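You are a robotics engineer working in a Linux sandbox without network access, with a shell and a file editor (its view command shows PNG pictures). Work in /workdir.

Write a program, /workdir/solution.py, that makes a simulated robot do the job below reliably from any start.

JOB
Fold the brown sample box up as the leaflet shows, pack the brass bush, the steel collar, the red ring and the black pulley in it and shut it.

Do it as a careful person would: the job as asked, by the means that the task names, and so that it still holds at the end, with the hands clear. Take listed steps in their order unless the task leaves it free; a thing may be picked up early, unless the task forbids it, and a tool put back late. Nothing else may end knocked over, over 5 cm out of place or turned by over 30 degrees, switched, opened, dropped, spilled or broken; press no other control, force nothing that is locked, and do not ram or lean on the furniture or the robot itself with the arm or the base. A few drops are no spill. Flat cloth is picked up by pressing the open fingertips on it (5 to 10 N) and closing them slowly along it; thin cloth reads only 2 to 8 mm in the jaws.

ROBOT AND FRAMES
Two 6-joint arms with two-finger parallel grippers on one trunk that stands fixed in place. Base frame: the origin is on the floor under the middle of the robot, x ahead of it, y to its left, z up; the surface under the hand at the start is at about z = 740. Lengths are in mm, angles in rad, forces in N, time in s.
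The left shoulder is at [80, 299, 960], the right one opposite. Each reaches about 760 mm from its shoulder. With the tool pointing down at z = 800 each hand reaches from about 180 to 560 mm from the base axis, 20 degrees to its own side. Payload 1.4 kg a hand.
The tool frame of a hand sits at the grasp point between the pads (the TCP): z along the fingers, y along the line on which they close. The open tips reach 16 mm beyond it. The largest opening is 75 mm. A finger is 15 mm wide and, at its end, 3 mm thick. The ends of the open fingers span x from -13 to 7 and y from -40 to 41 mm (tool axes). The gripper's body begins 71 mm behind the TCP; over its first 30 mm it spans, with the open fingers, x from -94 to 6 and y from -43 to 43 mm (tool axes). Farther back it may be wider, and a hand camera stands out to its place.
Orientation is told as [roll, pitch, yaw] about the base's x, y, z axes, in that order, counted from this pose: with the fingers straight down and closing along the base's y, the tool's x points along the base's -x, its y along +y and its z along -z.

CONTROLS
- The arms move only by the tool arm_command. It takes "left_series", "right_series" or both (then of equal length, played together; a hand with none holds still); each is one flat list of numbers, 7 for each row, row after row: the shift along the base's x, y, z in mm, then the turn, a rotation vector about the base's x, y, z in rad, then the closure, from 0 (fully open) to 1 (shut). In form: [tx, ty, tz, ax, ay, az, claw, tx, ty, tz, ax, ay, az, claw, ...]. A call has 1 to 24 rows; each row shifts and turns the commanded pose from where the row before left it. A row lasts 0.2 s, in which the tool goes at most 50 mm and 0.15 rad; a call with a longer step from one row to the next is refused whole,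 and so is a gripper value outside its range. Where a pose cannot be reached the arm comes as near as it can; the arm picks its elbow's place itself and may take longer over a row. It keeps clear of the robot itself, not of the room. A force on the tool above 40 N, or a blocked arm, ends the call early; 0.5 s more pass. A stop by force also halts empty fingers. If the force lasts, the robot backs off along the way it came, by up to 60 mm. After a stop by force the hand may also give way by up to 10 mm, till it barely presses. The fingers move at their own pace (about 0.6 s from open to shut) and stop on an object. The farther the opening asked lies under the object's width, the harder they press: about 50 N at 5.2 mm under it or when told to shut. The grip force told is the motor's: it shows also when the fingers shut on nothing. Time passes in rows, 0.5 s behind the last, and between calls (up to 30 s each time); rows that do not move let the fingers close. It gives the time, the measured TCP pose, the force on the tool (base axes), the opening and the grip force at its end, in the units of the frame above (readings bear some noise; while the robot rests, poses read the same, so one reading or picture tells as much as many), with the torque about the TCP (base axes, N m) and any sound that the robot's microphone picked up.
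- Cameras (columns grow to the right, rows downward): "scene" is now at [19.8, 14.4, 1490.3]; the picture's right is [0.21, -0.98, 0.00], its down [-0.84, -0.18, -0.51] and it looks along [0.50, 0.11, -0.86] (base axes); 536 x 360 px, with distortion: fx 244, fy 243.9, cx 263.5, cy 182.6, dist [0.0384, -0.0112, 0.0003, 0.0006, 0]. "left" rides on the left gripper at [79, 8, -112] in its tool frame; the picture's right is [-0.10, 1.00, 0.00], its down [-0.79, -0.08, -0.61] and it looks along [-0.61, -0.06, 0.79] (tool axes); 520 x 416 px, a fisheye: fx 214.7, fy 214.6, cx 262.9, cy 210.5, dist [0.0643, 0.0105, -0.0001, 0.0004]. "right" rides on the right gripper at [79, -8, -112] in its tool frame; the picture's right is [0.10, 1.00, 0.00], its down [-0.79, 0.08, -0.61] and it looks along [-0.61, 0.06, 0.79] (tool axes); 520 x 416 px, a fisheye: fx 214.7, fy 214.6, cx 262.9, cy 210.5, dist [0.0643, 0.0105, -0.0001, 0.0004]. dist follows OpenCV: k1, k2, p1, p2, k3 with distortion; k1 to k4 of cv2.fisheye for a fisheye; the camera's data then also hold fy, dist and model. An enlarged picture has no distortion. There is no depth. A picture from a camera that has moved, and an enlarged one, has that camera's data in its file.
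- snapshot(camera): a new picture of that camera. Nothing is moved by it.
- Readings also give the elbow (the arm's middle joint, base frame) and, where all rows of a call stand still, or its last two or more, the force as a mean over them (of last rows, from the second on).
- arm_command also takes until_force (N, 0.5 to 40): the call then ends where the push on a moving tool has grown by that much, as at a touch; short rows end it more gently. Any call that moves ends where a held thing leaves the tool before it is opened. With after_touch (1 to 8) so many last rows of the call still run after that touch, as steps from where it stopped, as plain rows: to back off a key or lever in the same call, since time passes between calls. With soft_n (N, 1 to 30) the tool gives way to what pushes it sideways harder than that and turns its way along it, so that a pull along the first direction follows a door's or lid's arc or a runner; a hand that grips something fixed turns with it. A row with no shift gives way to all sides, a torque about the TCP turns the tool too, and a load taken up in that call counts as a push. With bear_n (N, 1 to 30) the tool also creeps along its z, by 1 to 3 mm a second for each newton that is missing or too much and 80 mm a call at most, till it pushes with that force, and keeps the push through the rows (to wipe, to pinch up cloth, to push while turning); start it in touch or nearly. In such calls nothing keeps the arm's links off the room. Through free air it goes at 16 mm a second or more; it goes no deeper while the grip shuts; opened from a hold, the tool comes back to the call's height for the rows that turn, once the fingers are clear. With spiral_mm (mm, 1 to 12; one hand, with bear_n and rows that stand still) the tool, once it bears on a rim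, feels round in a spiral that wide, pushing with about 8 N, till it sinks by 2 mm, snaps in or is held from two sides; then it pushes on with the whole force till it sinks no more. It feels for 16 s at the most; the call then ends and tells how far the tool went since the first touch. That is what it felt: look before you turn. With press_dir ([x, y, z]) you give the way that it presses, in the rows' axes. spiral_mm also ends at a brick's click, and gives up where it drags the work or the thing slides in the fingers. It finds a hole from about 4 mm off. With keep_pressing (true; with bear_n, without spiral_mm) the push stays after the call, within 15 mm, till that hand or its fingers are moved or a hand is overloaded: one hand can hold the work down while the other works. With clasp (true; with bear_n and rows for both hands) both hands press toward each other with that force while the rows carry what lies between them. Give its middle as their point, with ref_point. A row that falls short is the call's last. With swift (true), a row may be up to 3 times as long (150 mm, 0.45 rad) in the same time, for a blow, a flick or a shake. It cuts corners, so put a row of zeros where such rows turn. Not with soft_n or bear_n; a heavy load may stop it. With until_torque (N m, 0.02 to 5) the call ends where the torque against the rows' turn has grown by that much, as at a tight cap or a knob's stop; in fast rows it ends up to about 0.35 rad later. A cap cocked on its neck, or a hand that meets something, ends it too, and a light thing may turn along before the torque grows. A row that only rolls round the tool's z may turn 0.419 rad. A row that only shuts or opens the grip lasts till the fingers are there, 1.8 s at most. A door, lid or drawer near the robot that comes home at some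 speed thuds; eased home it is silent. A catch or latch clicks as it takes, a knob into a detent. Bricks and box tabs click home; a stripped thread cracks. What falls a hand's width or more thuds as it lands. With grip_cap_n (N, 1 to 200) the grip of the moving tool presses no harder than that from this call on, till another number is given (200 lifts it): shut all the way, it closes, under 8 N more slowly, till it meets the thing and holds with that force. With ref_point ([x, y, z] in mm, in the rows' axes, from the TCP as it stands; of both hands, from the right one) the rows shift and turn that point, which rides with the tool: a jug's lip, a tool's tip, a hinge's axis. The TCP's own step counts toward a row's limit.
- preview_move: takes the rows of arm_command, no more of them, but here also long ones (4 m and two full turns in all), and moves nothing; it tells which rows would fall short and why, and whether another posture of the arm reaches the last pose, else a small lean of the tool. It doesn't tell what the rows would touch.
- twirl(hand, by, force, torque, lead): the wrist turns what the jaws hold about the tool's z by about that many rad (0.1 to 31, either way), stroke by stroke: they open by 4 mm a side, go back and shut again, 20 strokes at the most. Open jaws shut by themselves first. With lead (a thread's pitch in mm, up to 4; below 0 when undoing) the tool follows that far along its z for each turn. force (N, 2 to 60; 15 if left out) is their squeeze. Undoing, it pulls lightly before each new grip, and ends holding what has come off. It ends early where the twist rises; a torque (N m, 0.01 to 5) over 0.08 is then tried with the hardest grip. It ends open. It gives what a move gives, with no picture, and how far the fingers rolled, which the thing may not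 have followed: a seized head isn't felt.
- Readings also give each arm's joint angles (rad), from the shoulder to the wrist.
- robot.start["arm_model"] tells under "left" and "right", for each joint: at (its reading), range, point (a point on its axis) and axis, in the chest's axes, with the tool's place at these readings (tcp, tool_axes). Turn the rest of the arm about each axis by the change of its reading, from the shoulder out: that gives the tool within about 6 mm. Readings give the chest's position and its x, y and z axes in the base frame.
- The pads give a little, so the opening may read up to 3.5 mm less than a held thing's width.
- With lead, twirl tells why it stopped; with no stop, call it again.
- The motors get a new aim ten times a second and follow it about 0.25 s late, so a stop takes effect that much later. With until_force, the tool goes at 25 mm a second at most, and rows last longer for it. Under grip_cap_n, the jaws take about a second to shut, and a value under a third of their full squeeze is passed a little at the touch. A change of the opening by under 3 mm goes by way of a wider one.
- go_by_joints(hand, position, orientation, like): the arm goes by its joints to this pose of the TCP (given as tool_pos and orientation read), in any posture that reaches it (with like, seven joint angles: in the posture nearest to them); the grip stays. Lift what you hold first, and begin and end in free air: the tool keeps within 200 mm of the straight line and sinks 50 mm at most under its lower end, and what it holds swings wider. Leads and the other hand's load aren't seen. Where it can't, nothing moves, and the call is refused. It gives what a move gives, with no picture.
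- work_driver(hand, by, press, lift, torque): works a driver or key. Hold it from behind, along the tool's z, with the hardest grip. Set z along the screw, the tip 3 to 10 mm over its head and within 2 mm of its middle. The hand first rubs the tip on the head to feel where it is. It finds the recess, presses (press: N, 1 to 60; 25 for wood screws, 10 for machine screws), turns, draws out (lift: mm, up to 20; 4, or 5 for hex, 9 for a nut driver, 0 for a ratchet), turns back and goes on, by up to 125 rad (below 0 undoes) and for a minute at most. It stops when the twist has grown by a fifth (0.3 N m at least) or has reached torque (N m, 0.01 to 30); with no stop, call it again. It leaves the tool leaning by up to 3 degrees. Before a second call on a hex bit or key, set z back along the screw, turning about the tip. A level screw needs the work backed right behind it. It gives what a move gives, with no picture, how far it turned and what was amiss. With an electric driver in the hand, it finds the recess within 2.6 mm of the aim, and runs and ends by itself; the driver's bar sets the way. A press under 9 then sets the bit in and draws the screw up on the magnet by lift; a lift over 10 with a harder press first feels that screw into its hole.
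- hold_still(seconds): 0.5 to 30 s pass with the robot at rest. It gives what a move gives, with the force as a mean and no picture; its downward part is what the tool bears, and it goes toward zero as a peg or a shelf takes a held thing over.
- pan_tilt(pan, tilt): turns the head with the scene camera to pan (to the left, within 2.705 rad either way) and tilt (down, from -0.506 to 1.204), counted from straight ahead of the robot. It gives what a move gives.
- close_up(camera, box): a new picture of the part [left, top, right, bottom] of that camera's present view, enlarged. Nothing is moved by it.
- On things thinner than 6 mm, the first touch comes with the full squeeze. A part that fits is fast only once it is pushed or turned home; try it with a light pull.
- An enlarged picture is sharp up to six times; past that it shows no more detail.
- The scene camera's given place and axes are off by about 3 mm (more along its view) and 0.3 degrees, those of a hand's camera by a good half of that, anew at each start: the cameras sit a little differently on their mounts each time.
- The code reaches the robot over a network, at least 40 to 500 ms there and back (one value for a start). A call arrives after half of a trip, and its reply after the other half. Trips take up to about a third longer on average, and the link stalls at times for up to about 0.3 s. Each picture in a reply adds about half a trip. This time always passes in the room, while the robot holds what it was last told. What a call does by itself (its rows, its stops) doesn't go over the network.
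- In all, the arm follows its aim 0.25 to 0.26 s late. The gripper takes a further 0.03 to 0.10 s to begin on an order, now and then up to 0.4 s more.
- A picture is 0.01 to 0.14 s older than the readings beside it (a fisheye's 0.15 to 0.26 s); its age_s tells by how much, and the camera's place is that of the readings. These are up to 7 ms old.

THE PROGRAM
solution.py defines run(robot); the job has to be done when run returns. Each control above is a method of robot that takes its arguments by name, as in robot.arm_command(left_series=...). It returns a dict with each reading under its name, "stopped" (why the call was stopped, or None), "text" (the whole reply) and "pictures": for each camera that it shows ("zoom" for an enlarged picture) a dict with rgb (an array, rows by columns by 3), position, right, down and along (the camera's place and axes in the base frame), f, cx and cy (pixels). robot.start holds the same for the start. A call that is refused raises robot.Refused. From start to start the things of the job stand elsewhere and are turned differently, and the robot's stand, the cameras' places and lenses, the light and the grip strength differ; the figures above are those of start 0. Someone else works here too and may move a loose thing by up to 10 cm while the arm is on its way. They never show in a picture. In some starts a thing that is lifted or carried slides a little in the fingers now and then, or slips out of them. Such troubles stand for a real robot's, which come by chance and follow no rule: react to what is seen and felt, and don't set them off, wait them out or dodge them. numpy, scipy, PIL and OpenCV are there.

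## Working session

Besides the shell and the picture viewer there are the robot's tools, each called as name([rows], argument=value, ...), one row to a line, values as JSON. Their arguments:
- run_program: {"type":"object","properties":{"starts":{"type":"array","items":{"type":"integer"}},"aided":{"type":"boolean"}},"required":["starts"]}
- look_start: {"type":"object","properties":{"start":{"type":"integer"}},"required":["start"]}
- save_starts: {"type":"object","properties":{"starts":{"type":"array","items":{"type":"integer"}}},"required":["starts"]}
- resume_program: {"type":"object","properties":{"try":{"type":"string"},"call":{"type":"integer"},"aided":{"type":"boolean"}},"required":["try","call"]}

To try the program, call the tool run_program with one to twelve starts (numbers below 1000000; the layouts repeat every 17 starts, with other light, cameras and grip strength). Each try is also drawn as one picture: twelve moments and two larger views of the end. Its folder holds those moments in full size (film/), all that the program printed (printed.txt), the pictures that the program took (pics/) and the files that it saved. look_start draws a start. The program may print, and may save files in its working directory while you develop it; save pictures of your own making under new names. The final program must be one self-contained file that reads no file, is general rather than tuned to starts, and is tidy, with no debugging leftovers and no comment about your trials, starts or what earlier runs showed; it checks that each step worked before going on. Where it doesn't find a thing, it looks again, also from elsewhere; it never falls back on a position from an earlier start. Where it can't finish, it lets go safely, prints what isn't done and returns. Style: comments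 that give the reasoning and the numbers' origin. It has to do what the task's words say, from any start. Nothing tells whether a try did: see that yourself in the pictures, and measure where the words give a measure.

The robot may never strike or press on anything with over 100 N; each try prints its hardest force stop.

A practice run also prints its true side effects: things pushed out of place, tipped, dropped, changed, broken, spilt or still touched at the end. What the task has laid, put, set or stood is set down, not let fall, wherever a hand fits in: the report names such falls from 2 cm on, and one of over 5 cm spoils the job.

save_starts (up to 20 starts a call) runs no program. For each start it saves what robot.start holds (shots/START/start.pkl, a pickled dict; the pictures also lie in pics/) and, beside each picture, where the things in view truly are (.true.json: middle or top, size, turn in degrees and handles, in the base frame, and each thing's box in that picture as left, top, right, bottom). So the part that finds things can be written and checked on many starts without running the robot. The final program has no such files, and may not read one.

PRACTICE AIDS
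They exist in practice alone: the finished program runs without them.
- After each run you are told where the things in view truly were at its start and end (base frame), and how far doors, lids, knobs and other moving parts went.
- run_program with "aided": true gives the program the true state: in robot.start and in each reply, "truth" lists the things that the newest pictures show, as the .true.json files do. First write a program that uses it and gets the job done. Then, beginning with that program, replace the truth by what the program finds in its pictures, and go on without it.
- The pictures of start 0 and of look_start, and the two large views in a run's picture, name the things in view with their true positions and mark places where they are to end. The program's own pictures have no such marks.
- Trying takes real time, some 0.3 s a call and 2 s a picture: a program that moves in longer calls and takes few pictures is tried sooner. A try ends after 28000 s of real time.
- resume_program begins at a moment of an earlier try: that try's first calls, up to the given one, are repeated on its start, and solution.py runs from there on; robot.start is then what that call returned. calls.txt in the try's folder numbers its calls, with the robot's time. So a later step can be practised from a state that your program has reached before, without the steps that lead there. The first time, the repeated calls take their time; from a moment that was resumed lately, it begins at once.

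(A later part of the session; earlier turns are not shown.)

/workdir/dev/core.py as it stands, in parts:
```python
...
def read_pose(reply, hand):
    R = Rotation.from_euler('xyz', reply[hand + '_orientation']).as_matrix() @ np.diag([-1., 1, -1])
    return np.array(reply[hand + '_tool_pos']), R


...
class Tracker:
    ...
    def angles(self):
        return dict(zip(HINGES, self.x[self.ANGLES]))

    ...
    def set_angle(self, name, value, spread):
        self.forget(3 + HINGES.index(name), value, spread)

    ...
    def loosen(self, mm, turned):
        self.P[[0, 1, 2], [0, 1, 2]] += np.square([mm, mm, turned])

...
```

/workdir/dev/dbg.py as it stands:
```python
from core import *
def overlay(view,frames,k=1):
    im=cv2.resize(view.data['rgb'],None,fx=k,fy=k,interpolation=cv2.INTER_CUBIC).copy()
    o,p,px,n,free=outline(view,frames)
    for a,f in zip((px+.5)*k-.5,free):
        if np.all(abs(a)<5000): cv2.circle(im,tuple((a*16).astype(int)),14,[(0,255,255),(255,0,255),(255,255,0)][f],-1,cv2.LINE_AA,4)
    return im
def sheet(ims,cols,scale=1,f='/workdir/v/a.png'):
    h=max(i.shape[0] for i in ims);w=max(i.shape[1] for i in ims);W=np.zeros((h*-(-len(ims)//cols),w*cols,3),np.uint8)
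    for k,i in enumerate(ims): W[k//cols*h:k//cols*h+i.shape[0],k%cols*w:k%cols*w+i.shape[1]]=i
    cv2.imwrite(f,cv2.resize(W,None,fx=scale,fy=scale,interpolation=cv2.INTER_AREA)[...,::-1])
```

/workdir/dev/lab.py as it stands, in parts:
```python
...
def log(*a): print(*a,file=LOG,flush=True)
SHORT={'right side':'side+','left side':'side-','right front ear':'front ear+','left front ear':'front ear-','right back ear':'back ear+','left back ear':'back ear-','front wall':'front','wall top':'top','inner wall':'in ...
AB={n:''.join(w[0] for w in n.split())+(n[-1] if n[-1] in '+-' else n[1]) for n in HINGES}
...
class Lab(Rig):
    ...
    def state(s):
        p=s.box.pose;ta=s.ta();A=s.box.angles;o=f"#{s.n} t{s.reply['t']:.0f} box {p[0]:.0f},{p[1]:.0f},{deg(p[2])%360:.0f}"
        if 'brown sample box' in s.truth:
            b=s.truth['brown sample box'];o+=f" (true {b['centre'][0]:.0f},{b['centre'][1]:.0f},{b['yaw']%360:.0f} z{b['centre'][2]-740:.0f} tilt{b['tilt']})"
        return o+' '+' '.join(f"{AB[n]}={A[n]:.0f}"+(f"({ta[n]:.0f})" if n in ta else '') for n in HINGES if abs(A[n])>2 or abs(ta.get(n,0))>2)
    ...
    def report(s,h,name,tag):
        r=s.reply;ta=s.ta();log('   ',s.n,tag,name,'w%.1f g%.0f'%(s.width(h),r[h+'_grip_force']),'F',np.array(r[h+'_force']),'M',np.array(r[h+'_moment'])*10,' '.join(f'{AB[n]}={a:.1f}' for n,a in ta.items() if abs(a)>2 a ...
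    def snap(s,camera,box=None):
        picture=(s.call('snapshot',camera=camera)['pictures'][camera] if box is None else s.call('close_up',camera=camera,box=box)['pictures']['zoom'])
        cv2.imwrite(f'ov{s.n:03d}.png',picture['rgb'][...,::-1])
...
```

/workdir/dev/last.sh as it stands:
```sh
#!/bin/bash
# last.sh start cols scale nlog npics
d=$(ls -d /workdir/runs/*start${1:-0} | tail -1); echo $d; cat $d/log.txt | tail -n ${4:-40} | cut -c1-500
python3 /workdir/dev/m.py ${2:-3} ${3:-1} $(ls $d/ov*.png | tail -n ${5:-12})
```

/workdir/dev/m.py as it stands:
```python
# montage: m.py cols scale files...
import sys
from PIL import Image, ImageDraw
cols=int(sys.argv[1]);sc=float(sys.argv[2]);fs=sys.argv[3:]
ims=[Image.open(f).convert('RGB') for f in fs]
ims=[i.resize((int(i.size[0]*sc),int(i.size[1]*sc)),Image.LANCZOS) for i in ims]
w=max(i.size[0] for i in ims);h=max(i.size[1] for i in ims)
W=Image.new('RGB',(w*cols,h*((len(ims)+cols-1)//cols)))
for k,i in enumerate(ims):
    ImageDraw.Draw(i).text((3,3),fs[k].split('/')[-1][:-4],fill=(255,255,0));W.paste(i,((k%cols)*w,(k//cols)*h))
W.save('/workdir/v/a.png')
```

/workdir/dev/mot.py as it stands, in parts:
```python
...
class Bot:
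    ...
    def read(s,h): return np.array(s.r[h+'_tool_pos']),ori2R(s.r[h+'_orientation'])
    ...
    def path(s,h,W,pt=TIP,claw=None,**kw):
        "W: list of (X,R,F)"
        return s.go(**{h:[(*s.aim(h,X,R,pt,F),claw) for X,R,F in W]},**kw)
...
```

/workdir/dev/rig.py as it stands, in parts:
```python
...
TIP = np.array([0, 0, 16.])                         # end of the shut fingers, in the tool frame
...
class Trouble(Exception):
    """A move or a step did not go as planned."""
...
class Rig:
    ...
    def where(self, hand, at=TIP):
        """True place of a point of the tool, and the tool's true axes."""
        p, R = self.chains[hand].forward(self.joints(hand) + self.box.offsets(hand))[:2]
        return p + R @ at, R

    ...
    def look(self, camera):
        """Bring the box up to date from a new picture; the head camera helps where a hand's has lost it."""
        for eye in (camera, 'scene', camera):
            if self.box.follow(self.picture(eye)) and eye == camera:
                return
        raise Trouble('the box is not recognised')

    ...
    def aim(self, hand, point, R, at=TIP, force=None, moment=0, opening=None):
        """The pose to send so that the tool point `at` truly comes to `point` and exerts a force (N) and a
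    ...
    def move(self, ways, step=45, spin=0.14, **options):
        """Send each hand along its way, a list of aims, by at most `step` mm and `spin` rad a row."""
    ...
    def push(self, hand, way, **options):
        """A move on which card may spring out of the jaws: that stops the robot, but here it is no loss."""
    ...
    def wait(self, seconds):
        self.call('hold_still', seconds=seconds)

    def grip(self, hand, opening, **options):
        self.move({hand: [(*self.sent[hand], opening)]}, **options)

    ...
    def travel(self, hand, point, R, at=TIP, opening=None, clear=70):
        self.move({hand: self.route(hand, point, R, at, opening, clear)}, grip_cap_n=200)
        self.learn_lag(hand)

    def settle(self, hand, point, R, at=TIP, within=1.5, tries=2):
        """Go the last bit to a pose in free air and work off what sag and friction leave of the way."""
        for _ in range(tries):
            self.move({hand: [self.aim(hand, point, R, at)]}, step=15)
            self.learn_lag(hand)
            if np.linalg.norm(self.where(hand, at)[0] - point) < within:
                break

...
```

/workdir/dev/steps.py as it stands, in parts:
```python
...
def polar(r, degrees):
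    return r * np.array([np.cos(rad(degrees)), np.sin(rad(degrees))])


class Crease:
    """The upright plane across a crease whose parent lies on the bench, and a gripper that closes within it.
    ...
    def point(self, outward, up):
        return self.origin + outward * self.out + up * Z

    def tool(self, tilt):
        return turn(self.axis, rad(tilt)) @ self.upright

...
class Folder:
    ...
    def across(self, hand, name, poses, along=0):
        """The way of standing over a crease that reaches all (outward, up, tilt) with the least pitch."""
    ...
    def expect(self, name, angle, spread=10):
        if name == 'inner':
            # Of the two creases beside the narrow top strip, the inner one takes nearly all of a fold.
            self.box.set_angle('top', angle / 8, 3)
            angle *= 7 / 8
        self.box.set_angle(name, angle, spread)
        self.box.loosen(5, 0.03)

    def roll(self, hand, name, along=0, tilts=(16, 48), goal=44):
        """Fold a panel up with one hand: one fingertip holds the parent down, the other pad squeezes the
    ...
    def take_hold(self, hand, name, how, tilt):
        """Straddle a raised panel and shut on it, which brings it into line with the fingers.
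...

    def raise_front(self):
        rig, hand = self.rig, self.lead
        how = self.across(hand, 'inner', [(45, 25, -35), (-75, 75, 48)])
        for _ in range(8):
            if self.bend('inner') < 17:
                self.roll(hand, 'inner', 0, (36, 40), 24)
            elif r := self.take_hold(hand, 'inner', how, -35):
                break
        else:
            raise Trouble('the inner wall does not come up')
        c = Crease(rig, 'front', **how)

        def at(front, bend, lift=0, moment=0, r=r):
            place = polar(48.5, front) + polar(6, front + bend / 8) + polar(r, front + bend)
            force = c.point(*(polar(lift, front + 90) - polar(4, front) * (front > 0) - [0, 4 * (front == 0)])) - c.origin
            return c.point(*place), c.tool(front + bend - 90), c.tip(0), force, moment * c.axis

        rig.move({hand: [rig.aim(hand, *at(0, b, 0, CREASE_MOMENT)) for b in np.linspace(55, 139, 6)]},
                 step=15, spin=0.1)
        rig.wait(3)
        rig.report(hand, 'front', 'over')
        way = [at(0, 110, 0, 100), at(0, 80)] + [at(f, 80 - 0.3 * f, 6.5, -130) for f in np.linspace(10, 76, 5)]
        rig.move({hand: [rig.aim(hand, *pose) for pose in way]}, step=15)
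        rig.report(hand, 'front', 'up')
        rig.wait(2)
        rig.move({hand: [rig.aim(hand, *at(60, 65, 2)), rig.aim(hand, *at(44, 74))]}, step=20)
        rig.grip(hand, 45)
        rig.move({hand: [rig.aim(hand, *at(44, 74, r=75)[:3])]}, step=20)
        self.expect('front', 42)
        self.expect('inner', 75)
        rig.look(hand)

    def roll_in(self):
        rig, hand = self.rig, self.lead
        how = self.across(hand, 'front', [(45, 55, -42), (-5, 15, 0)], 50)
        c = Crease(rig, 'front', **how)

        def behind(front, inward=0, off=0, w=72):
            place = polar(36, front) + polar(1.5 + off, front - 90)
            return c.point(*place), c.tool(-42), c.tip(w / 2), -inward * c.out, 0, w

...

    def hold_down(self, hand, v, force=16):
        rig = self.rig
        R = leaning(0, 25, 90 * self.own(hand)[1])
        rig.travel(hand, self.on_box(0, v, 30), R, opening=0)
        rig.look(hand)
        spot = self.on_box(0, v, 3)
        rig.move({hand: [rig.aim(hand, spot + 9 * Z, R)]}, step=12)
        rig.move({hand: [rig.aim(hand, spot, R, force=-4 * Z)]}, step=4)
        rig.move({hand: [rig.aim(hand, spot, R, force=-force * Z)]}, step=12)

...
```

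```bash
cd /workdir; dev/last.sh 11 3 0.8 60 6 | sed -E 's/ M \[[^]]*\]//' | cut -c1-200
```

```text
/workdir/runs/048_start11
resumed 0.0 /workdir/runs/044_start11/state.pkl call 192
  look right 1.00 99 d0 #194 t406 box 393,-106,357 (true 399,-106,358 z1 tilt0) fr=43(45) to=9(10) in=67(64) s+=81(76) fe+=78(77) be+=75(74) s-=79(76) fe-=78(78) be-=79(77)
    197 72 [ 0. -0.] [ 0.  1. -0.] front w72.2 g1 F [ 1.  -1.6  0.6] s-=75.4 fe-=79.6 fr=59.9 to=10.5 in=64.0 s+=76.3 fe+=79.6
    198 72 [-1. -1.] [ 0.  3. -0.] front w72.2 g1 F [-0.4 -3.4 -0.6] s-=74.4 fe-=84.3 fr=73.8 to=10.5 in=64.0 s+=76.3 fe+=84.4
    199 50 [1. 1.] [ 0.  2. -0.] front w52.4 g25 F [-0.4 -3.6  1.3] s-=74.7 fe-=81.5 fr=63.0 to=4.9 in=92.7 s+=76.3 fe+=81.0
    200 44 [0. 2.] [ 0.  0. -1.] front w50.6 g54 F [-1.8 -0.4  1.2] s-=75.4 fe-=81.9 fr=64.8 to=-10.3 in=107.1 s+=76.3 fe+=81.7
    201 39 [-2.  0.] [-0. -2. -4.] front w50.2 g51 F [-1.   0.4  3.7] s-=76.5 fe-=95.2 fr=73.9 to=-10.3 in=108.1 s+=76.3 fe+=95.0
    202 36 [ 4. -2.] [-0. -3. -3.] front w45.4 g49 F [-0.3  0.2  1.7] s-=90.3 fe-=94.8 fr=63.9 in=119.6 s+=76.3 fe+=94.1
    203 33 [-5. 12.] [-0. -1. -2.] front w45.4 g50 F [-3.4 -2.6  5.7] s-=92.1 fe-=107.1 fr=74.1 in=119.2 s+=76.3 fe+=106.9
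    204 34 [-1. -2.] [-0. -3. -5.] front w45.4 g49 F [-2.6  2.8  4. ] s-=92.1 fe-=107.4 fr=74.8 in=119.1 s+=76.3 fe+=107.3
    205 31 [-7. 19.] [-0. -3. -2.] front w45.4 g49 F [ 1.2 -4.3  9.1] s-=92.1 fe-=108.0 fr=76.0 in=118.9 s+=76.3 fe+=108.0
    206 35 [ 3. -3.] [-0. -5. -5.] front w45.4 g49 F [ 0.6  5.7 -0.5] s-=91.2 fe-=89.1 fr=69.8 in=120.4 s+=76.3 fe+=91.9
    207 31 [-5. 13.] [-0. -3. -2.] front w45.4 g50 F [ 1.  -1.1  6.4] s-=92.1 fe-=102.4 fr=76.1 in=119.7 s+=76.3 fe+=96.3
    208 34 [-1. -2.] [-0. -5. -5.] front w45.4 g50 F [1.8 4.6 1.8] s-=92.0 fe-=101.6 fr=76.4 in=119.9 s+=76.3 fe+=90.0
    209 30 [-4. 12.] [-0. -5. -2.] front w45.4 g50 F [0.8 0.6 5.9] s-=92.1 fe-=101.7 fr=77.1 in=120.0 s+=76.3 fe+=90.0
    210 32 [-2.  4.] [-0. -5. -5.] front w45.4 g50 F [1.2 4.9 2.9] s-=92.1 fe-=101.8 fr=78.2 in=119.8 s+=76.3 fe+=88.8
    211 31 [-3.  5.] [-0. -5. -6.] front w45.4 g50 F [-1.8  1.6  5. ] s-=92.1 fe-=101.9 fr=79.0 in=119.8 s+=76.3 fe+=88.6
    212 30 [-3.  3.] [-0. -5. -9.] front w45.4 g50 F [ 0.4  2.2 10. ] s-=92.2 fe-=102.1 fr=80.5 in=119.8 s+=76.3 fe+=88.7
    213 28 [-4.  6.] [ -0.  -5. -10.] front w45.4 g50 F [ 0.6  3.  11.3] s-=92.1 fe-=101.9 fr=80.9 in=119.9 s+=76.3 fe+=88.7
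    214 28 [-4.  6.] [ -0.  -5. -13.] front w45.4 g50 F [-0.9  4.5 15.5] s-=92.1 fe-=101.6 fr=81.1 in=120.1 s+=76.3 fe+=88.7
    215 27 [-4.  6.] [ -0.  -5. -16.] front w45.4 g50 F [-0.6  4.9 18.8] s-=92.1 fe-=101.3 fr=81.2 in=120.3 s+=76.3 fe+=88.7
    216 27 [-4.  6.] [ -0.  -5. -19.] front w45.4 g49 F [-0.2  4.4 21. ] s-=92.1 fe-=101.0 fr=81.2 in=120.5 s+=76.3 fe+=88.7
    217 27 [-3.  5.] [ -0.  -5. -22.] front w45.4 g50 F [ 0.3  5.4 24.3] s-=92.1 fe-=100.7 fr=81.4 in=120.8 s+=76.3 fe+=88.8
    218 25 [-3.  6.] [ -0.  -5. -24.] front w45.2 g48 F [-1.1  4.7 23.4] s-=92.1 fe-=100.3 fr=81.5 in=121.1 s+=76.3 fe+=88.8
    219 17 [-7. 13.] [ 0.  0. -6.] front w45.0 g48 F [ 0.   0.7 15.2] s-=92.1 fe-=99.6 fr=81.7 in=121.3 s+=76.3 fe+=88.8
    220 13 [-8. 14.] [ 0.  0. -8.] front w44.8 g47 F [-1.7  0.6 15.2] s-=92.1 fe-=99.4 fr=81.7 in=121.7 s+=76.3 fe+=88.8
    221 9 [-11.  14.] [ 0.  0. -8.] front w45.0 g11 F [-0.3  1.3 13.1] s-=92.1 fe-=99.2 fr=81.8 to=2.3 in=119.6 s+=76.3 fe+=88.8
    222 shut front w44.5 g9 F [-1.5  2.9 11.4] s-=92.1 fe-=98.8 fr=82.7 to=3.0 in=119.6 s+=76.3 fe+=88.9
[-14.  31. -50.] 222
    223 pitch 8 is 8 [-16.  31. -54.] C [-15. 104.  48.] front w44.6 g10 F [-3.1 -0.6  0.9] s-=92.0 fe-=98.7 fr=83.4 to=3.5 in=119.5 s+=76.3 fe+=88.9
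    224 pitch 16 is 17 [-16.  33. -55.] C [-15.  91.  56.] front w44.5 g8 F [-3.7 -1.9  1.2] s-=92.0 fe-=98.6 fr=83.8 to=3.7 in=119.5 s+=76.3 fe+=89.0
    225 pitch 24 is 24 [-16.  36. -54.] C [-16.  78.  64.] front w44.3 g7 F [-4.3 -0.2  1. ] s-=92.0 fe-=98.5 fr=84.2 to=3.8 in=119.7 s+=76.3 fe+=89.0
    226 pitch 27 is 27 [-17.  37. -53.] C [-17.  73.  66.] front w44.1 g7 F [-4.8 -0.5  1.1] s-=92.0 fe-=98.4 fr=84.3 to=4.0 in=119.8 s+=76.3 fe+=89.0
[-14.  52.  70.]
    227 F 5 is 29 [-16.  30. -54.] C [-15.  63.  66.] front w43.7 g5 F [1.4 0.3 7.2] s-=92.0 fe-=98.2 fr=85.5 to=5.2 in=119.9 s+=76.3 fe+=89.1
    228 F 10 is 28 [-17.  28. -53.] C [-16.  62.  67.] front w43.6 g4 F [ 3.6  1.2 13.3] s-=92.0 fe-=98.0 fr=85.7 to=5.7 in=119.9 s+=76.3 fe+=89.1
    229 F 15 is 28 [-17.  27. -54.] C [-16.  61.  67.] front w43.6 g4 F [-0.6  0.7 18.6] s-=92.0 fe-=97.8 fr=85.8 to=6.2 in=119.7 s+=76.3 fe+=89.1
    230 F 20 is 28 [-16.  26. -54.] C [-16.  60.  67.] front w43.6 g4 F [-0.2  1.2 21.4] s-=92.0 fe-=97.6 fr=85.8 to=6.8 in=119.5 s+=76.3 fe+=89.1
    232 F 25 is 29 [-16.  25. -55.] C [-15.  58.  65.] front w43.4 g5 F [ 0.9  1.2 25.9] s-=92.0 fe-=97.3 fr=85.8 to=7.5 in=119.4 s+=76.3 fe+=89.1
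    233 F 30 is 29 [-15.  21. -58.] C [-16.  53.  63.] front w43.2 g4 F [ 0.   0.9 29.8] s-=92.0 fe-=97.0 fr=85.9 to=8.2 in=119.4 s+=76.3 fe+=89.2
    234 F 34 is 29 [-15.  20. -57.] C [-15.  53.  63.] front w42.8 g4 F [ 1.5  2.8 32.6] s-=92.0 fe-=96.7 fr=86.0 to=8.8 in=119.4 s+=76.3 fe+=89.2
   > 236 stopped in row 2 (right hand): the arm was blocked; the commanded pose is now the measured one
Traceback (most recent call last):
  File "/workdir/dev/lab.py", line 68, in run
    try: f(g,job)
  File "solution.py", line 19, in run
    g.push(h,[g.aim(h,pc,R,C,-F*Z,0,0)],step=6,spin=.05,grip_cap_n=8)
  File "/workdir/dev/rig.py", line 126, in push
    return self.move({hand: way}, **options)
  File "/workdir/dev/rig.py", line 120, in move
    raise Trouble(reply['stopped'] or 'a pose was out of reach')
rig.Trouble: stopped in row 2 (right hand): the arm was blocked; the commanded pose is now the measured one


END #237 t472 box 393,-106,357 (true 403,-105,358 z1 tilt0) fr=43(86) to=9(9) in=67(120) s+=81(76) fe+=78(89) be+=75(74) s-=79(87) fe-=78(89) be-=79(77)
```

```bash
cd /workdir
tail -3 runs/045_start11/calls.txt | cut -c1-200
cat > solution.py <<'E'
import sys
sys.path.insert(0,'/workdir/dev')
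from lab import *
from steps import *
@guarded
def run(g,j):
    h=j.lead
    g.sent[j.rear]=read_pose(g.reply,j.rear)
    p,R=g.where(h)
    g.push(h,[g.aim(h,p,R,TIP,None,0,70),g.aim(h,p+70*Z,R,TIP,None,0,70)],step=15,grip_cap_n=200)
    for n,a in (('front',80),('top',39),('inner',80),('side+',87),('side-',87),('front ear+',88),('front ear-',88)): j.box.set_angle(n,a,3)
    j.box.loosen(20,.03)
    g.look(h)
    j.hold_down(j.rear,240)
    def stage(dip, down=0, inward=0, slack=2):
        lean = np.interp(dip, (20, 80), (8, 0))
        tip = np.array([lean - 4, 54]) + polar(32, 180 + dip) + polar(1.5, 90 + dip)
        line = np.array([0.75 * lean + 1.5 + slack, min(36, tip[1])]) - tip
        w, tilt = np.hypot(*line), deg(np.arctan2(line[1], line[0]))
        return c.point(*tip), c.tool(tilt), c.tip(-w / 2), -down * Z - inward * c.out, 0, w
    c=Crease(g,'front',camera=-X,along=50)
    s=stage(-20,slack=12);g.travel(h,*s[:3],s[5]);g.look(h)
    c=Crease(g,'front',camera=-X,along=50)
    loc=lambda p:((p-c.origin)@np.c_[c.out,Z,X]).round()
    for d,dn,sl in ((0,0,10),(20,2,6),(35,4,3),(50,5,2),(65,5,2),(80,5,1),(90,5,0)):
        s=stage(d,dn,0,sl);g.push(h,[g.aim(h,*s)],step=6,spin=.08);g.report(h,'front','%d %s'%(d,loc(g.where(h)[0])))
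    g.grip(h,0,grip_cap_n=10);g.wait(1)
    p,R=g.where(h);log(loc(p),g.n)
    C=np.array([-90,0,-71.])
    for th,up in ((8,0),(16,0),(24,2),(27,2)):
        R=Crease(g,'front',camera=-X,pitch=-th).tool(0)
        g.push(h,[g.aim(h,p+up*Z,R,TIP,-4*Z,0,0)],step=8,spin=.05)
        q,Q=g.where(h);g.report(h,'front','pitch %d is %.0f %s C %s'%(th,deg(np.arcsin(-Q[0,2])),loc(q),loc(g.where(h,C)[0])))
    pc=p+2*Z+R@(C-TIP);pc[2]=TABLE+55;log(loc(pc))
    for F in (5,10,15,20,25,30,34):
        g.push(h,[g.aim(h,pc,R,C,-F*Z,0,0)],step=6,spin=.05,grip_cap_n=8)
        q,Q=g.where(h);g.report(h,'front','F %d is %.0f %s C %s'%(F,deg(np.arcsin(-Q[0,2])),loc(q),loc(g.where(h,C)[0])))
        if F in(20,34): g.snap('scene',[260,130,380,220])
    g.push(h,[g.aim(h,pc,R,C,-5*Z,0,0)],step=15)
    for w in (14,24,40):
        g.push(h,[g.aim(h,pc+5*Z,R,C,None,0,w)],step=15);g.report(h,'front','open')
    g.snap(h)
E
```

```text
230 466.6 s arm_command
231 468.3 s arm_command
232 468.7 s snapshot
```

resume_program(try="045_start11", call=232, aided=true)

```text
start 11: the program ran to its end; ended at 519 s after 31 calls; force stops 0; side effects: sample box lid is still touched; sample box left front ear is still touched; sample box right front ear is still touched; picture: runs/049_start11/film.png
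truly, at the start (base frame, mm): brown sample box middle [439.0, -64.0, 741.0], turned 21.0 degrees; brass bush middle [475.0, 361.0, 750.0], turned -2.0 degrees; brown sample box inside top [438.0, -62.0, 743.0], turned 21.0 degrees; steel collar middle [533.0, -351.0, 748.0], turned -146.0 degrees; red ring middle [325.0, -337.0, 749.0], turned 52.0 degrees; black pulley middle [552.0, 215.0, 749.0], turned -129.0 degrees; brown sample box left side middle [331.0, -105.0, 741.0], turned to 0.0 degrees (shut 90.0, open 0.0); brown sample box left front ear middle [367.0, -201.0, 741.0], turned to -0.0 degrees (shut 90.0, open 0.0); brown sample box left back ear middle [296.0, -11.0, 741.0], turned to 0.0 degrees (shut 90.0, open 0.0); brown sample box front wall middle [474.0, -158.0, 741.0], turned to -0.0 degrees (shut 90.0, open 0.0); brown sample box wall top middle [484.0, -184.0, 741.0], turned to -0.0 degrees (shut 90.0, open 0.0); brown sample box inner wall middle [493.0, -209.0, 741.0], turned to 0.0 degrees (shut 90.0, open 0.0); brown sample box back wall middle [404.0, 30.0, 741.0], turned to -0.0 degrees (shut 90.0, open 0.0); brown sample box left lid wing middle [270.0, 86.0, 741.0], turned to 0.0 degrees (shut 90.0, open 0.0); brown sample box lid flap middle [338.0, 205.0, 741.0], turned to 0.0 degrees (shut 90.0, open 0.0); brown sample box right side middle [547.0, -23.0, 741.0], turned to 0.0 degrees (shut 90.0, open 0.0)
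truly, at the end (base frame, mm): brown sample box middle [431.0, -123.0, 741.0], turned 4.0 degrees; brass bush middle [475.0, 361.0, 750.0], turned -2.0 degrees; brown sample box inside top [430.0, -122.0, 743.0], turned 4.0 degrees; steel collar middle [533.0, -351.0, 748.0], turned -146.0 degrees; red ring middle [325.0, -337.0, 749.0], turned 52.0 degrees; black pulley middle [552.0, 215.0, 749.0], turned -129.0 degrees; brown sample box left front ear middle [370.0, -204.0, 770.0], turned to 85.5 degrees (shut 90.0, open 0.0); brown sample box lid flap middle [409.0, 163.0, 742.0], turned to 0.3 degrees (shut 90.0, open 0.0); brown sample box lid middle [416.0, 72.0, 741.0], turned to -0.0 degrees (shut 90.0, open 0.0); brown sample box front wall middle [438.0, -224.0, 742.0], turned to 2.0 degrees (shut 90.0, open 0.0); brown sample box inner wall middle [438.0, -229.0, 747.0], turned to 135.5 degrees (shut 90.0, open 0.0); brown sample box wall top middle [440.0, -250.0, 746.0], turned to 46.8 degrees (shut 90.0, open 0.0); brown sample box left side middle [335.0, -131.0, 765.0], turned to 80.6 degrees (shut 90.0, open 0.0); brown sample box left lid wing middle [311.0, 67.0, 742.0], turned to 0.4 degrees (shut 90.0, open 0.0); brown sample box right lid wing middle [521.0, 83.0, 742.0], turned to 0.4 degrees (shut 90.0, open 0.0); brown sample box right front ear middle [507.0, -207.0, 768.0], turned to 56.0 degrees (shut 90.0, open 0.0)
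truly, parts that move: brown sample box left side turns from 90 (shut) to 0 (open) degrees: 0 at the start, 0 to 89.5 on the way, 80.6 at the end; brown sample box left front ear turns from 90 (shut) to 0 (open) degrees: -0 at the start, -0 to 91.6 on the way, 85.5 at the end; brown sample box left back ear turns from 90 (shut) to 0 (open) degrees: 0 at the start, 0 to 0 on the way, 0 at the end; brown sample box front wall turns from 90 (shut) to 0 (open) degrees: -0 at the start, -0.1 to 90.6 on the way, 2 at the end; brown sample box wall top turns from 90 (shut) to 0 (open) degrees: -0 at the start, -0 to 65 on the way, 46.8 at the end; brown sample box inner wall turns from 90 (shut) to 0 (open) degrees: 0 at the start, 0 to 136.3 on the way, 135.5 at the end; brown sample box back wall turns from 90 (shut) to 0 (open) degrees: -0 at the start, -0 to -0 on the way, -0 at the end; brown sample box left lid wing turns from 90 (shut) to 0 (open) degrees: 0 at the start, 0 to 0.4 on the way, 0.4 at the end
```

```bash
cd /workdir; dev/last.sh 11 3 0.8 60 6 | sed -E 's/ M \[[^]]*\]//' | cut -c1-200
```

```text
/workdir/runs/049_start11
resumed 0.49 /workdir/runs/045_start11/state.pkl call 232
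  look right 0.88 157 d133 #234 t471 box 388,-143,358 (true 397,-122,358 z2 tilt0) fr=75(52) to=36(36) in=81(72) s+=84(87) fe+=88(80) be+=75(74) s-=84(80) fe-=88(80) be-=79(77)
  look left 1.00 210 d1 #236 t475 box 394,-121,358 (true 397,-122,358 z2 tilt0) fr=74(52) to=37(36) in=82(72) s+=84(87) fe+=88(80) be+=75(74) s-=83(80) fe-=88(80) be-=79(77)
  look right 0.98 101 d0 #241 t484 box 392,-122,358 (true 397,-122,358 z1 tilt0) fr=73(52) to=37(37) in=82(71) s+=83(87) fe+=88(80) be+=75(74) s-=83(80) fe-=88(80) be-=78(77)
    242 0 [ 0. 55.  8.] front w49.0 g0 F [-0.2 -4.6  9.8] s-=81.9 fe-=77.9 fr=42.3 to=45.9 in=67.0 s+=86.9 fe+=77.9
    243 20 [13. 27.  7.] front w41.6 g2 F [ 0.4 -3.2  3.5] s-=81.7 fe-=87.4 fr=16.2 to=51.2 in=98.7 s+=86.9 fe+=87.4
    244 35 [ 5. 23.  4.] front w34.6 g0 F [-0.1 -2.1  3.1] s-=80.0 fe-=89.3 fr=18.5 to=51.9 in=110.3 s+=86.9 fe+=89.3
    245 50 [ 5. 17.  2.] front w28.8 g1 F [1.  0.2 3. ] s-=79.5 fe-=88.2 fr=15.0 to=54.3 in=117.4 s+=86.9 fe+=88.2
    246 65 [ 5. 13.  2.] front w22.0 g1 F [ 0.5 -1.3  2.7] s-=78.6 fe-=81.7 fr=15.0 to=55.9 in=123.2 s+=86.9 fe+=84.8
    247 80 [ 4. 10.  0.] front w13.9 g0 F [ 1.  -1.   2.5] s-=78.0 fe-=78.4 fr=16.0 to=57.5 in=125.6 s+=86.9 fe+=77.3
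    248 90 [-3.  8.  1.] front w7.7 g0 F [0.7 0.7 2.4] s-=78.4 fe-=89.0 fr=25.3 to=55.7 in=126.5 s+=86.9 fe+=77.3
[-3.  8.  1.] 250
    251 pitch 8 is 7 [-3.  3.  2.] C [ -6.  77. 102.] front w2.7 g14 F [-1.4  0.2  8.4] s-=85.7 fe-=91.6 fr=29.1 to=55.4 in=127.7 s+=86.9 fe+=77.3
    252 pitch 16 is 13 [-1.  4. 12.] C [ -5.  69. 119.] front w2.9 g11 F [-3.5 -1.8 10.6] s-=85.3 fe-=91.5 fr=24.0 to=53.5 in=128.4 s+=86.9 fe+=73.9
    253 pitch 24 is 16 [ 3.  4. 30.] C [ -1.  63. 141.] front w3.4 g14 F [-5.4 -4.2 10.1] s-=84.8 fe-=88.1 fr=2.8 to=47.8 in=134.5 s+=86.9 fe+=59.4
    254 pitch 27 is 18 [ 4.  6. 34.] C [ -1.  61. 147.] front w3.6 g12 F [-3.  -3.6 12.5] s-=82.7 fe-=87.5 to=46.0 in=136.3 s+=86.9 fe+=56.5
[ -3.  54. 120.]
    255 F 5 is 19 [ 5.  8. 33.] C [ -0.  62. 146.] front w3.4 g11 F [ 3.3 -2.4 13.3] s-=81.1 fe-=86.3 to=46.0 in=136.3 s+=86.9 fe+=56.1
    256 F 10 is 19 [ 6.  7. 32.] C [ -0.  60. 146.] front w3.2 g10 F [ 0.2 -3.4 16.5] s-=81.0 fe-=85.9 to=46.2 in=136.2 s+=86.9 fe+=55.9
    257 F 15 is 19 [ 6.  6. 31.] C [ -0.  59. 145.] front w3.2 g10 F [ 1.5 -2.7 20.5] s-=80.9 fe-=85.8 to=46.3 in=136.2 s+=86.9 fe+=55.8
    258 F 20 is 19 [ 6.  5. 30.] C [  0.  58. 144.] front w3.2 g10 F [ 1.7 -3.  25.5] s-=80.9 fe-=85.7 to=46.3 in=136.2 s+=86.9 fe+=55.6
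    260 F 25 is 20 [ 7.  2. 28.] C [  1.  53. 142.] front w3.2 g10 F [ 1.9 -2.2 28.3] s-=80.9 fe-=85.5 to=46.3 in=136.1 s+=86.9 fe+=55.3
    261 F 30 is 20 [ 7.  1. 28.] C [  1.  52. 142.] front w3.2 g10 F [ 1.3 -2.2 33.7] s-=81.0 fe-=85.5 to=46.3 in=136.1 s+=86.9 fe+=55.1
   > 262 stopped in row 2 (right hand): the arm was blocked; the commanded pose is now the measured one
Traceback (most recent call last):
  File "/workdir/dev/lab.py", line 68, in run
    try: f(g,job)
  File "solution.py", line 36, in run
    g.push(h,[g.aim(h,pc,R,C,-F*Z,0,0)],step=6,spin=.05,grip_cap_n=8)
  File "/workdir/dev/rig.py", line 126, in push
    return self.move({hand: way}, **options)
  File "/workdir/dev/rig.py", line 120, in move
    raise Trouble(reply['stopped'] or 'a pose was out of reach')
rig.Trouble: stopped in row 2 (right hand): the arm was blocked; the commanded pose is now the measured one


END #263 t519 box 392,-122,358 (true 431,-123,4 z1 tilt0) fr=73(2) to=37(47) in=82(136) s+=83(87) fe+=88(56) be+=75(74) s-=83(81) fe-=88(86) be-=78(77)
```

```bash
cd /workdir
python3 - <<'E'
p='/workdir/dev/steps.py';s=open(p).read()
a=s.index("    def raise_front");b=s.index("    def hold_down")
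open('/workdir/dev/old_front.py','w').write(s[a:b])
s=s[:a]+'''    def raise_front(self):
        rig, hand = self.rig, self.lead
        how = self.across(hand, 'inner', [(45, 25, -45), (-60, 75, 35)])
        for _ in range(8):
            if self.bend('inner') < 17:
                self.roll(hand, 'inner', 0, (36, 40), 20)
            elif r := self.take_hold(hand, 'inner', how, -45):
                break
        else:
            raise Trouble('the inner wall does not come up')
        c = Crease(rig, 'front', **how)

        def at(front, bend, lift=0, moment=0, r=r):
            place = polar(48.5, front) + polar(6, front + bend / 3) + polar(r, front + bend)
            return c.point(*place), c.tool(front + bend - 90), c.tip(0), c.way(*polar(lift, front + 90)), moment * c.axis

        rig.move({hand: [rig.aim(hand, *at(f, 45 - f / 8, 5, -50)) for f in np.linspace(8, 76, 6)]}, step=15)
        rig.report(hand, 'front', 'up')
        rig.wait(2)
        rig.move({hand: [rig.aim(hand, *at(60, 32, 2)), rig.aim(hand, *at(44, 28))]}, step=20)
        rig.grip(hand, 45)
        rig.move({hand: [rig.aim(hand, *at(44, 28, r=75)[:3])]}, step=20)
        self.expect('front', 42)
        self.expect('inner', 26)
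        rig.look(hand)

    def roll_in(self):
        rig, hand = self.rig, self.lead
        how = self.across(hand, 'front', [(75, 65, -48), (-5, 15, 0)])
        c = Crease(rig, 'front', **how)
        front0, top0, inner0 = (self.box.angles[name] for name in ('front', 'top', 'inner'))

        def stage(front, heading, force=(0, 0), slack=2):
            top = np.clip(heading - front - inner0, top0, 90)
            tip = polar(48.5, front) + polar(6, front + top) + polar(30, heading) + polar(1.5, heading - 90)
            high = min(36, tip[1])
            line = np.array([high / np.tan(rad(front)) + 1.5 + slack, high]) - tip
            w, tilt = np.hypot(*line), deg(np.arctan2(line[1], line[0]))
            if heading < 160:
                w, tilt = 52, -46
            return c.point(*tip), c.tool(tilt), c.tip(-w / 2), c.way(*force), 0, w

        def go(pose, cap=200, opening=None):
            rig.push(hand, [rig.aim(hand, *pose[:5], pose[5] if opening is None else opening)], step=6, spin=0.08, grip_cap_n=cap)
            miss = (rig.where(hand, pose[2])[0] - pose[0]) @ np.c_[c.out, Z]
            rig.report(hand, 'front', '%.0f %s %s' % (pose[5], miss.round(), pose[3].round()))
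            return miss

        bend = top0 + inner0
        rig.travel(hand, *stage(front0 - 14, front0 - 14 + bend)[:3], 52, clear=130)
        rig.look(hand)
        c = Crease(rig, 'front', **how)
        rig.settle(hand, *stage(front0 - 8, front0 - 8 + bend)[:3], tries=1)
        for front, push in ((60, 2), (75, 3), (90, 6)):
            go(stage(front, front + bend, polar(push, front + bend + 80)))
        for heading in np.linspace(92 + bend, 168, 4)[1:]:
            go(stage(92, heading, polar(9, heading + 80), 5))
        dip, down, inward = -10, 9, 2
        for _ in range(18):
            pose = stage(92, 180 + dip + 12, (-inward, -down), 4)
            miss = go(pose)
            height = pose[0][2] - c.origin[2] + miss[1]
            before, dip = dip, deg(np.arcsin(np.clip((51 - height) / 33, -1, 1)))
            down = np.clip(down + np.clip((9 - dip + before) / 2, -4, 3), 2, 26)
            inward = np.clip(inward + np.clip(miss[0] / 3, -1.5, 1.5), -5, 4)
            if dip > 55:
                break
        for heading in (250, 260):
            go(stage(90, heading, (0, -6), 0))
        go(stage(90, 270, (0, -6), 0), 200, 0)
        rig.wait(2)
        rig.report(hand, 'front', 'shut')

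'''+s[b:]
s=s.replace('''    def tool(self, tilt):''','''    def way(self, outward, up):
        return outward * self.out + up * Z

    def tool(self, tilt):''')
open(p,'w').write(s)
E
cat > solution.py <<'E'
import sys
sys.path.insert(0,'/workdir/dev')
from lab import *
from steps import *
@guarded
def run(g,j):
    h=j.lead
    j.raise_front()
    log('== front',g.state())
    j.roll_in()
    g.snap(h)
    for w in (14,24,40):
        g.push(h,[(*g.sent[h],w)]);g.report(h,'front','open')
    g.snap(h)
E
```

```text
(no output)
```

resume_program(try="039_start11", call=151, aided=true)

```text
start 11: the program ran to its end; ended at 453 s after 81 calls; force stops 0; side effects: sample box inner is still touched; sample box lid is still touched; picture: runs/050_start11/film.png
truly, at the start (base frame, mm): brown sample box middle [439.0, -64.0, 741.0], turned 21.0 degrees; brass bush middle [475.0, 361.0, 750.0], turned -2.0 degrees; brown sample box inside top [438.0, -62.0, 743.0], turned 21.0 degrees; steel collar middle [533.0, -351.0, 748.0], turned -146.0 degrees; red ring middle [325.0, -337.0, 749.0], turned 52.0 degrees; black pulley middle [552.0, 215.0, 749.0], turned -129.0 degrees; brown sample box left side middle [331.0, -105.0, 741.0], turned to 0.0 degrees (shut 90.0, open 0.0); brown sample box left front ear middle [367.0, -201.0, 741.0], turned to -0.0 degrees (shut 90.0, open 0.0); brown sample box left back ear middle [296.0, -11.0, 741.0], turned to 0.0 degrees (shut 90.0, open 0.0); brown sample box front wall middle [474.0, -158.0, 741.0], turned to -0.0 degrees (shut 90.0, open 0.0); brown sample box wall top middle [484.0, -184.0, 741.0], turned to -0.0 degrees (shut 90.0, open 0.0); brown sample box inner wall middle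 [493.0, -209.0, 741.0], turned to 0.0 degrees (shut 90.0, open 0.0); brown sample box back wall middle [404.0, 30.0, 741.0], turned to -0.0 degrees (shut 90.0, open 0.0); brown sample box left lid wing middle [270.0, 86.0, 741.0], turned to 0.0 degrees (shut 90.0, open 0.0); brown sample box lid flap middle [338.0, 205.0, 741.0], turned to 0.0 degrees (shut 90.0, open 0.0); brown sample box right side middle [547.0, -23.0, 741.0], turned to 0.0 degrees (shut 90.0, open 0.0)
truly, at the end (base frame, mm): brown sample box middle [400.0, -106.0, 741.0], turned -2.0 degrees; brass bush middle [475.0, 361.0, 750.0], turned -2.0 degrees; brown sample box inside top [400.0, -104.0, 743.0], turned -2.0 degrees; steel collar middle [533.0, -351.0, 748.0], turned -146.0 degrees; red ring middle [325.0, -337.0, 749.0], turned 52.0 degrees; black pulley middle [552.0, 215.0, 749.0], turned -129.0 degrees; brown sample box inner wall middle [398.0, -156.0, 793.0], turned to 13.9 degrees (shut 90.0, open 0.0); brown sample box wall top middle [397.0, -182.0, 790.0], turned to 76.8 degrees (shut 90.0, open 0.0); brown sample box lid flap middle [411.0, 182.0, 742.0], turned to 0.3 degrees (shut 90.0, open 0.0); brown sample box lid middle [407.0, 91.0, 741.0], turned to -0.0 degrees (shut 90.0, open 0.0); brown sample box front wall middle [397.0, -184.0, 766.0], turned to 85.7 degrees (shut 90.0, open 0.0); brown sample box left front ear middle [325.0, -157.0, 768.0], turned to 129.6 degrees (shut 90.0, open 0.0); brown sample box right front ear middle [470.0, -163.0, 768.0], turned to 128.8 degrees (shut 90.0, open 0.0); brown sample box left side middle [305.0, -102.0, 765.0], turned to 81.9 degrees (shut 90.0, open 0.0); brown sample box right side middle [494.0, -109.0, 765.0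], turned to 82.1 degrees (shut 90.0, open 0.0); brown sample box left lid wing middle [302.0, 98.0, 742.0], turned to 0.4 degrees (shut 90.0, open 0.0)
truly, parts that move: brown sample box left side turns from 90 (shut) to 0 (open) degrees: 0 at the start, 0 to 81.9 on the way, 81.9 at the end; brown sample box left front ear turns from 90 (shut) to 0 (open) degrees: -0 at the start, -0 to 142.2 on the way, 129.6 at the end; brown sample box left back ear turns from 90 (shut) to 0 (open) degrees: 0 at the start, 0 to 76.8 on the way, 76.8 at the end; brown sample box front wall turns from 90 (shut) to 0 (open) degrees: -0 at the start, -0.1 to 99.5 on the way, 85.7 at the end; brown sample box wall top turns from 90 (shut) to 0 (open) degrees: -0 at the start, -0.1 to 76.8 on the way, 76.8 at the end; brown sample box inner wall turns from 90 (shut) to 0 (open) degrees: 0 at the start, 0 to 25.3 on the way, 13.9 at the end; brown sample box back wall turns from 90 (shut) to 0 (open) degrees: -0 at the start, -1.2 to 2.6 on the way, 2.6 at the end; brown sample box left lid wing turns from 90 (shut) to 0 (open) degrees: 0 at the start, 0 to 0.4 on the way, 0.4 at the end
```

```bash
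cd /workdir; dev/last.sh 11 3 0.8 70 6 | sed -E 's/ M \[[^]]*\]//; s/ be[-+]=[^ ]*//g' | cut -c1-200
```

```text
/workdir/runs/050_start11
resumed 0.0 /workdir/runs/042_start11/state.pkl call 151
  look right 0.98 132 d0 #153 t316 box 396,-107,358 (true 398,-106,357 z2 tilt0) s+=81(80) fe+=78(77) s-=79(79) fe-=78(78)
    159 shut inner w73.1 g7 F [-0.9  0.1 21.4] 
    161 shut inner w72.9 g6 F [-0.3 -0.7 22.6] 
    163 shut inner w69.7 g6 F [-1.   0.1 20.1] 
    165 shut inner w65.0 g8 F [-0.6  3.  20.5] 
    167 held inner w47.7 g10 F [ 0.8  0.3 20.3] to=28.3 in=14.7
  look right 1.00 149 d0 #171 t350 box 397,-107,357 (true 398,-106,357 z2 tilt0) to=2(9) in=10(2) s+=81(80) fe+=78(77) s-=79(79) fe-=78(78)
  look right 1.00 132 d0 #173 t352 box 397,-107,357 (true 398,-106,357 z2 tilt0) to=2(9) in=10(2) s+=81(80) fe+=78(77) s-=79(79) fe-=78(78)
    178 shut inner w51.7 g8 F [-1.6 -0.5 15. ] to=8.9
    180 held inner w46.3 g10 F [-2.7 -1.2 14.4] to=31.4 in=25.3
  look right 1.00 145 d0 #184 t376 box 398,-107,357 (true 398,-106,357 z2 tilt0) to=3(10) in=17(9) s+=81(80) fe+=78(77) s-=79(79) fe-=78(78)
  look right 0.97 174 d0 #186 t379 box 397,-107,357 (true 398,-106,357 z2 tilt0) to=3(10) in=17(9) s+=81(80) fe+=78(77) s-=79(79) fe-=78(78)
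    190 pinched inner w2.2 g55 F [ 0.8 -0.8  0.7] to=22.9 in=19.4
    191 up front w2.0 g54 F [-2.5 -3.4  0.2] s-=75.9 fe-=86.6 fr=79.9 to=18.2 in=11.4 s+=76.3 fe+=86.6
  look right 0.99 181 d0 #196 t398 box 395,-107,357 (true 399,-106,358 z1 tilt0) fr=41(42) to=4(15) in=28(11) s+=81(76) fe+=78(77) s-=79(76) fe-=78(78)
== front #196 t398 box 395,-107,357 (true 399,-106,358 z1 tilt0) fr=41(42) to=4(15) in=28(11) s+=81(76) fe+=78(77) s-=79(76) fe-=78(78)
  look right 0.97 94 d0 #198 t402 box 395,-107,357 (true 399,-106,358 z1 tilt0) fr=40(42) to=4(15) in=28(11) s+=81(76) fe+=78(77) s-=79(76) fe-=78(78)
    200 52 [-4.  4.] [0. 2. 0.] front w51.7 g0 F [ 0.2 -0.2 -0.7] s-=75.0 fe-=80.3 fr=62.1 to=15.4 in=11.0 s+=76.3 fe+=80.3
    201 52 [-5.  3.] [ 0.  3. -0.] front w51.7 g0 F [ 1.  -2.8  0. ] s-=74.4 fe-=85.5 fr=77.4 to=17.5 in=11.7 s+=76.3 fe+=85.6
    202 52 [-7.  2.] [ 0.  6. -2.] front w51.5 g0 F [ 0.2 -2.6 -0.2] s-=75.1 fe-=96.9 fr=92.1 to=21.4 in=14.1 s+=75.3 fe+=97.0
    203 52 [-3. -2.] [ 0.  7. -6.] front w51.5 g0 F [-0.6 -4.   2.8] s-=74.6 fe-=111.3 fr=95.3 to=29.4 in=18.4 s+=74.8 fe+=111.8
    204 52 [ 1. -5.] [ 0.  5. -7.] front w51.7 g0 F [-0.3 -4.8  5.1] s-=72.6 fe-=122.7 fr=97.8 to=36.1 in=21.4 s+=73.6 fe+=125.3
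    205 47 [ 3. -0.] [ 0.  3. -8.] front w47.7 g0 F [-0.8 -4.8  6.8] s-=71.6 fe-=125.0 fr=99.1 to=41.0 in=22.0 s+=72.4 fe+=130.3
    206 44 [4. 7.] [ 0.  2. -9.] front w43.7 g0 F [-1.6 -5.6 10.8] s-=72.2 fe-=126.9 fr=99.3 to=42.6 in=22.2 s+=71.5 fe+=129.2
    207 45 [3. 4.] [  0.   3. -12.] front w44.5 g0 F [ 0.3 -4.2 11.4] s-=72.5 fe-=128.1 fr=99.3 to=43.7 in=22.2 s+=71.7 fe+=129.1
    208 45 [3. 4.] [  0.   4. -15.] front w44.5 g0 F [-1.1 -4.3 14.8] s-=72.7 fe-=129.1 fr=99.4 to=44.5 in=22.2 s+=72.1 fe+=130.0
    209 44 [3. 4.] [  0.   4. -18.] front w44.5 g1 F [-0.7 -7.3 18.6] s-=73.1 fe-=130.2 fr=99.5 to=45.5 in=22.2 s+=72.6 fe+=131.0
    210 44 [3. 4.] [  0.   4. -21.] front w44.6 g1 F [-0.3 -7.5 21.6] s-=73.5 fe-=131.4 fr=99.5 to=46.6 in=22.2 s+=73.1 fe+=132.1
    211 44 [4. 4.] [  0.   4. -24.] front w44.6 g1 F [-0.6 -6.3 24.4] s-=73.9 fe-=132.7 fr=99.5 to=47.6 in=22.2 s+=73.7 fe+=133.2
    212 43 [4. 5.] [  0.   4. -26.] front w44.6 g1 F [ 0.1 -7.9 27.8] s-=74.3 fe-=133.8 fr=99.5 to=48.5 in=22.2 s+=74.2 fe+=134.1
    213 43 [3. 6.] [  0.   4. -26.] front w43.6 g1 F [ 0.  -6.  25.5] s-=74.7 fe-=135.1 fr=99.3 to=49.7 in=22.1 s+=74.8 fe+=135.2
    214 43 [3. 5.] [  0.   4. -26.] front w43.6 g1 F [-0.1 -6.3 26.5] s-=75.0 fe-=135.9 fr=99.3 to=50.4 in=22.1 s+=75.1 fe+=135.9
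    215 43 [3. 5.] [  0.   4. -26.] front w43.6 g0 F [ 0.2 -6.  24.7] s-=75.2 fe-=136.7 fr=99.2 to=51.1 in=22.1 s+=75.5 fe+=136.5
    216 43 [3. 5.] [  0.   4. -26.] front w43.6 g1 F [-1.2 -6.8 26.1] s-=75.5 fe-=137.4 fr=99.1 to=51.8 in=22.1 s+=75.8 fe+=137.2
    217 43 [3. 5.] [  0.   4. -26.] front w43.6 g0 F [-1.3 -6.9 26.6] s-=75.8 fe-=138.1 fr=99.0 to=52.5 in=21.8 s+=76.1 fe+=137.8
    218 43 [3. 5.] [  0.   4. -26.] front w43.6 g0 F [ 0.5 -6.6 26.4] s-=76.0 fe-=138.7 fr=98.9 to=53.0 in=21.8 s+=76.3 fe+=138.3
    219 43 [3. 5.] [  0.   4. -26.] front w43.6 g0 F [-0.4 -6.6 27.1] s-=76.2 fe-=139.4 fr=98.9 to=53.8 in=21.5 s+=76.6 fe+=139.0
    220 43 [3. 5.] [  0.   4. -26.] front w43.4 g0 F [ 0.6 -6.2 26.3] s-=76.4 fe-=139.9 fr=98.8 to=54.3 in=21.3 s+=76.8 fe+=139.5
    221 43 [3. 6.] [  0.   4. -26.] front w43.6 g0 F [ 0.4 -7.2 26.2] s-=76.6 fe-=140.4 fr=98.7 to=54.7 in=21.3 s+=77.0 fe+=139.9
    222 43 [3. 6.] [  0.   4. -26.] front w43.6 g0 F [ 0.2 -6.4 26.2] s-=76.8 fe-=140.9 fr=98.7 to=55.1 in=21.2 s+=77.1 fe+=140.4
    223 43 [3. 5.] [  0.   4. -26.] front w43.4 g0 F [-1.3 -8.  28. ] s-=77.0 fe-=141.4 fr=98.6 to=55.8 in=20.8 s+=77.3 fe+=140.9
    224 19 [-11.  32.] [-0. -0. -6.] front w19.4 g0 F [-1.6 -2.5 18.8] s-=77.2 fe-=142.0 fr=98.5 to=57.1 in=19.6 s+=76.9 fe+=142.6
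    225 14 [-15.  33.] [-0. -0. -6.] front w14.8 g1 F [-1.1 -0.3 19.2] s-=77.2 fe-=142.2 fr=98.3 to=58.3 in=18.5 s+=77.1 fe+=142.6
    226 9 [-19.  34.] [-0. -0. -6.] front w0.0 g42 F [ 0.4  1.1 22.1] s-=78.5 fe-=140.9 fr=97.2 to=62.0 in=16.0 s+=78.5 fe+=141.0
    227 shut front w0.0 g42 F [ 0.7  1.  20.1] s-=78.6 fe-=141.2 fr=97.2 to=62.2 in=16.0 s+=78.6 fe+=141.2
    229 open front w13.7 g0 F [-1.7  2.8 19.1] s-=79.3 fe-=139.0 fr=94.9 to=65.5 in=15.4 s+=78.6 fe+=138.8
    230 open front w23.0 g0 F [-0.7  3.4 20.3] s-=81.6 fe-=140.1 fr=94.3 to=68.6 in=14.6 s+=81.7 fe+=139.7
    231 open front w39.8 g0 F [-1.1  3.4 21.6] s-=81.9 fe-=129.7 fr=85.8 to=76.6 in=14.0 s+=82.1 fe+=128.9
END #232 t452 box 395,-107,357 (true 400,-106,358 z1 tilt0) fr=40(86) to=4(77) in=28(14) ba=0(3) s+=81(82) fe+=78(129) s-=79(82) fe-=78(130)
```

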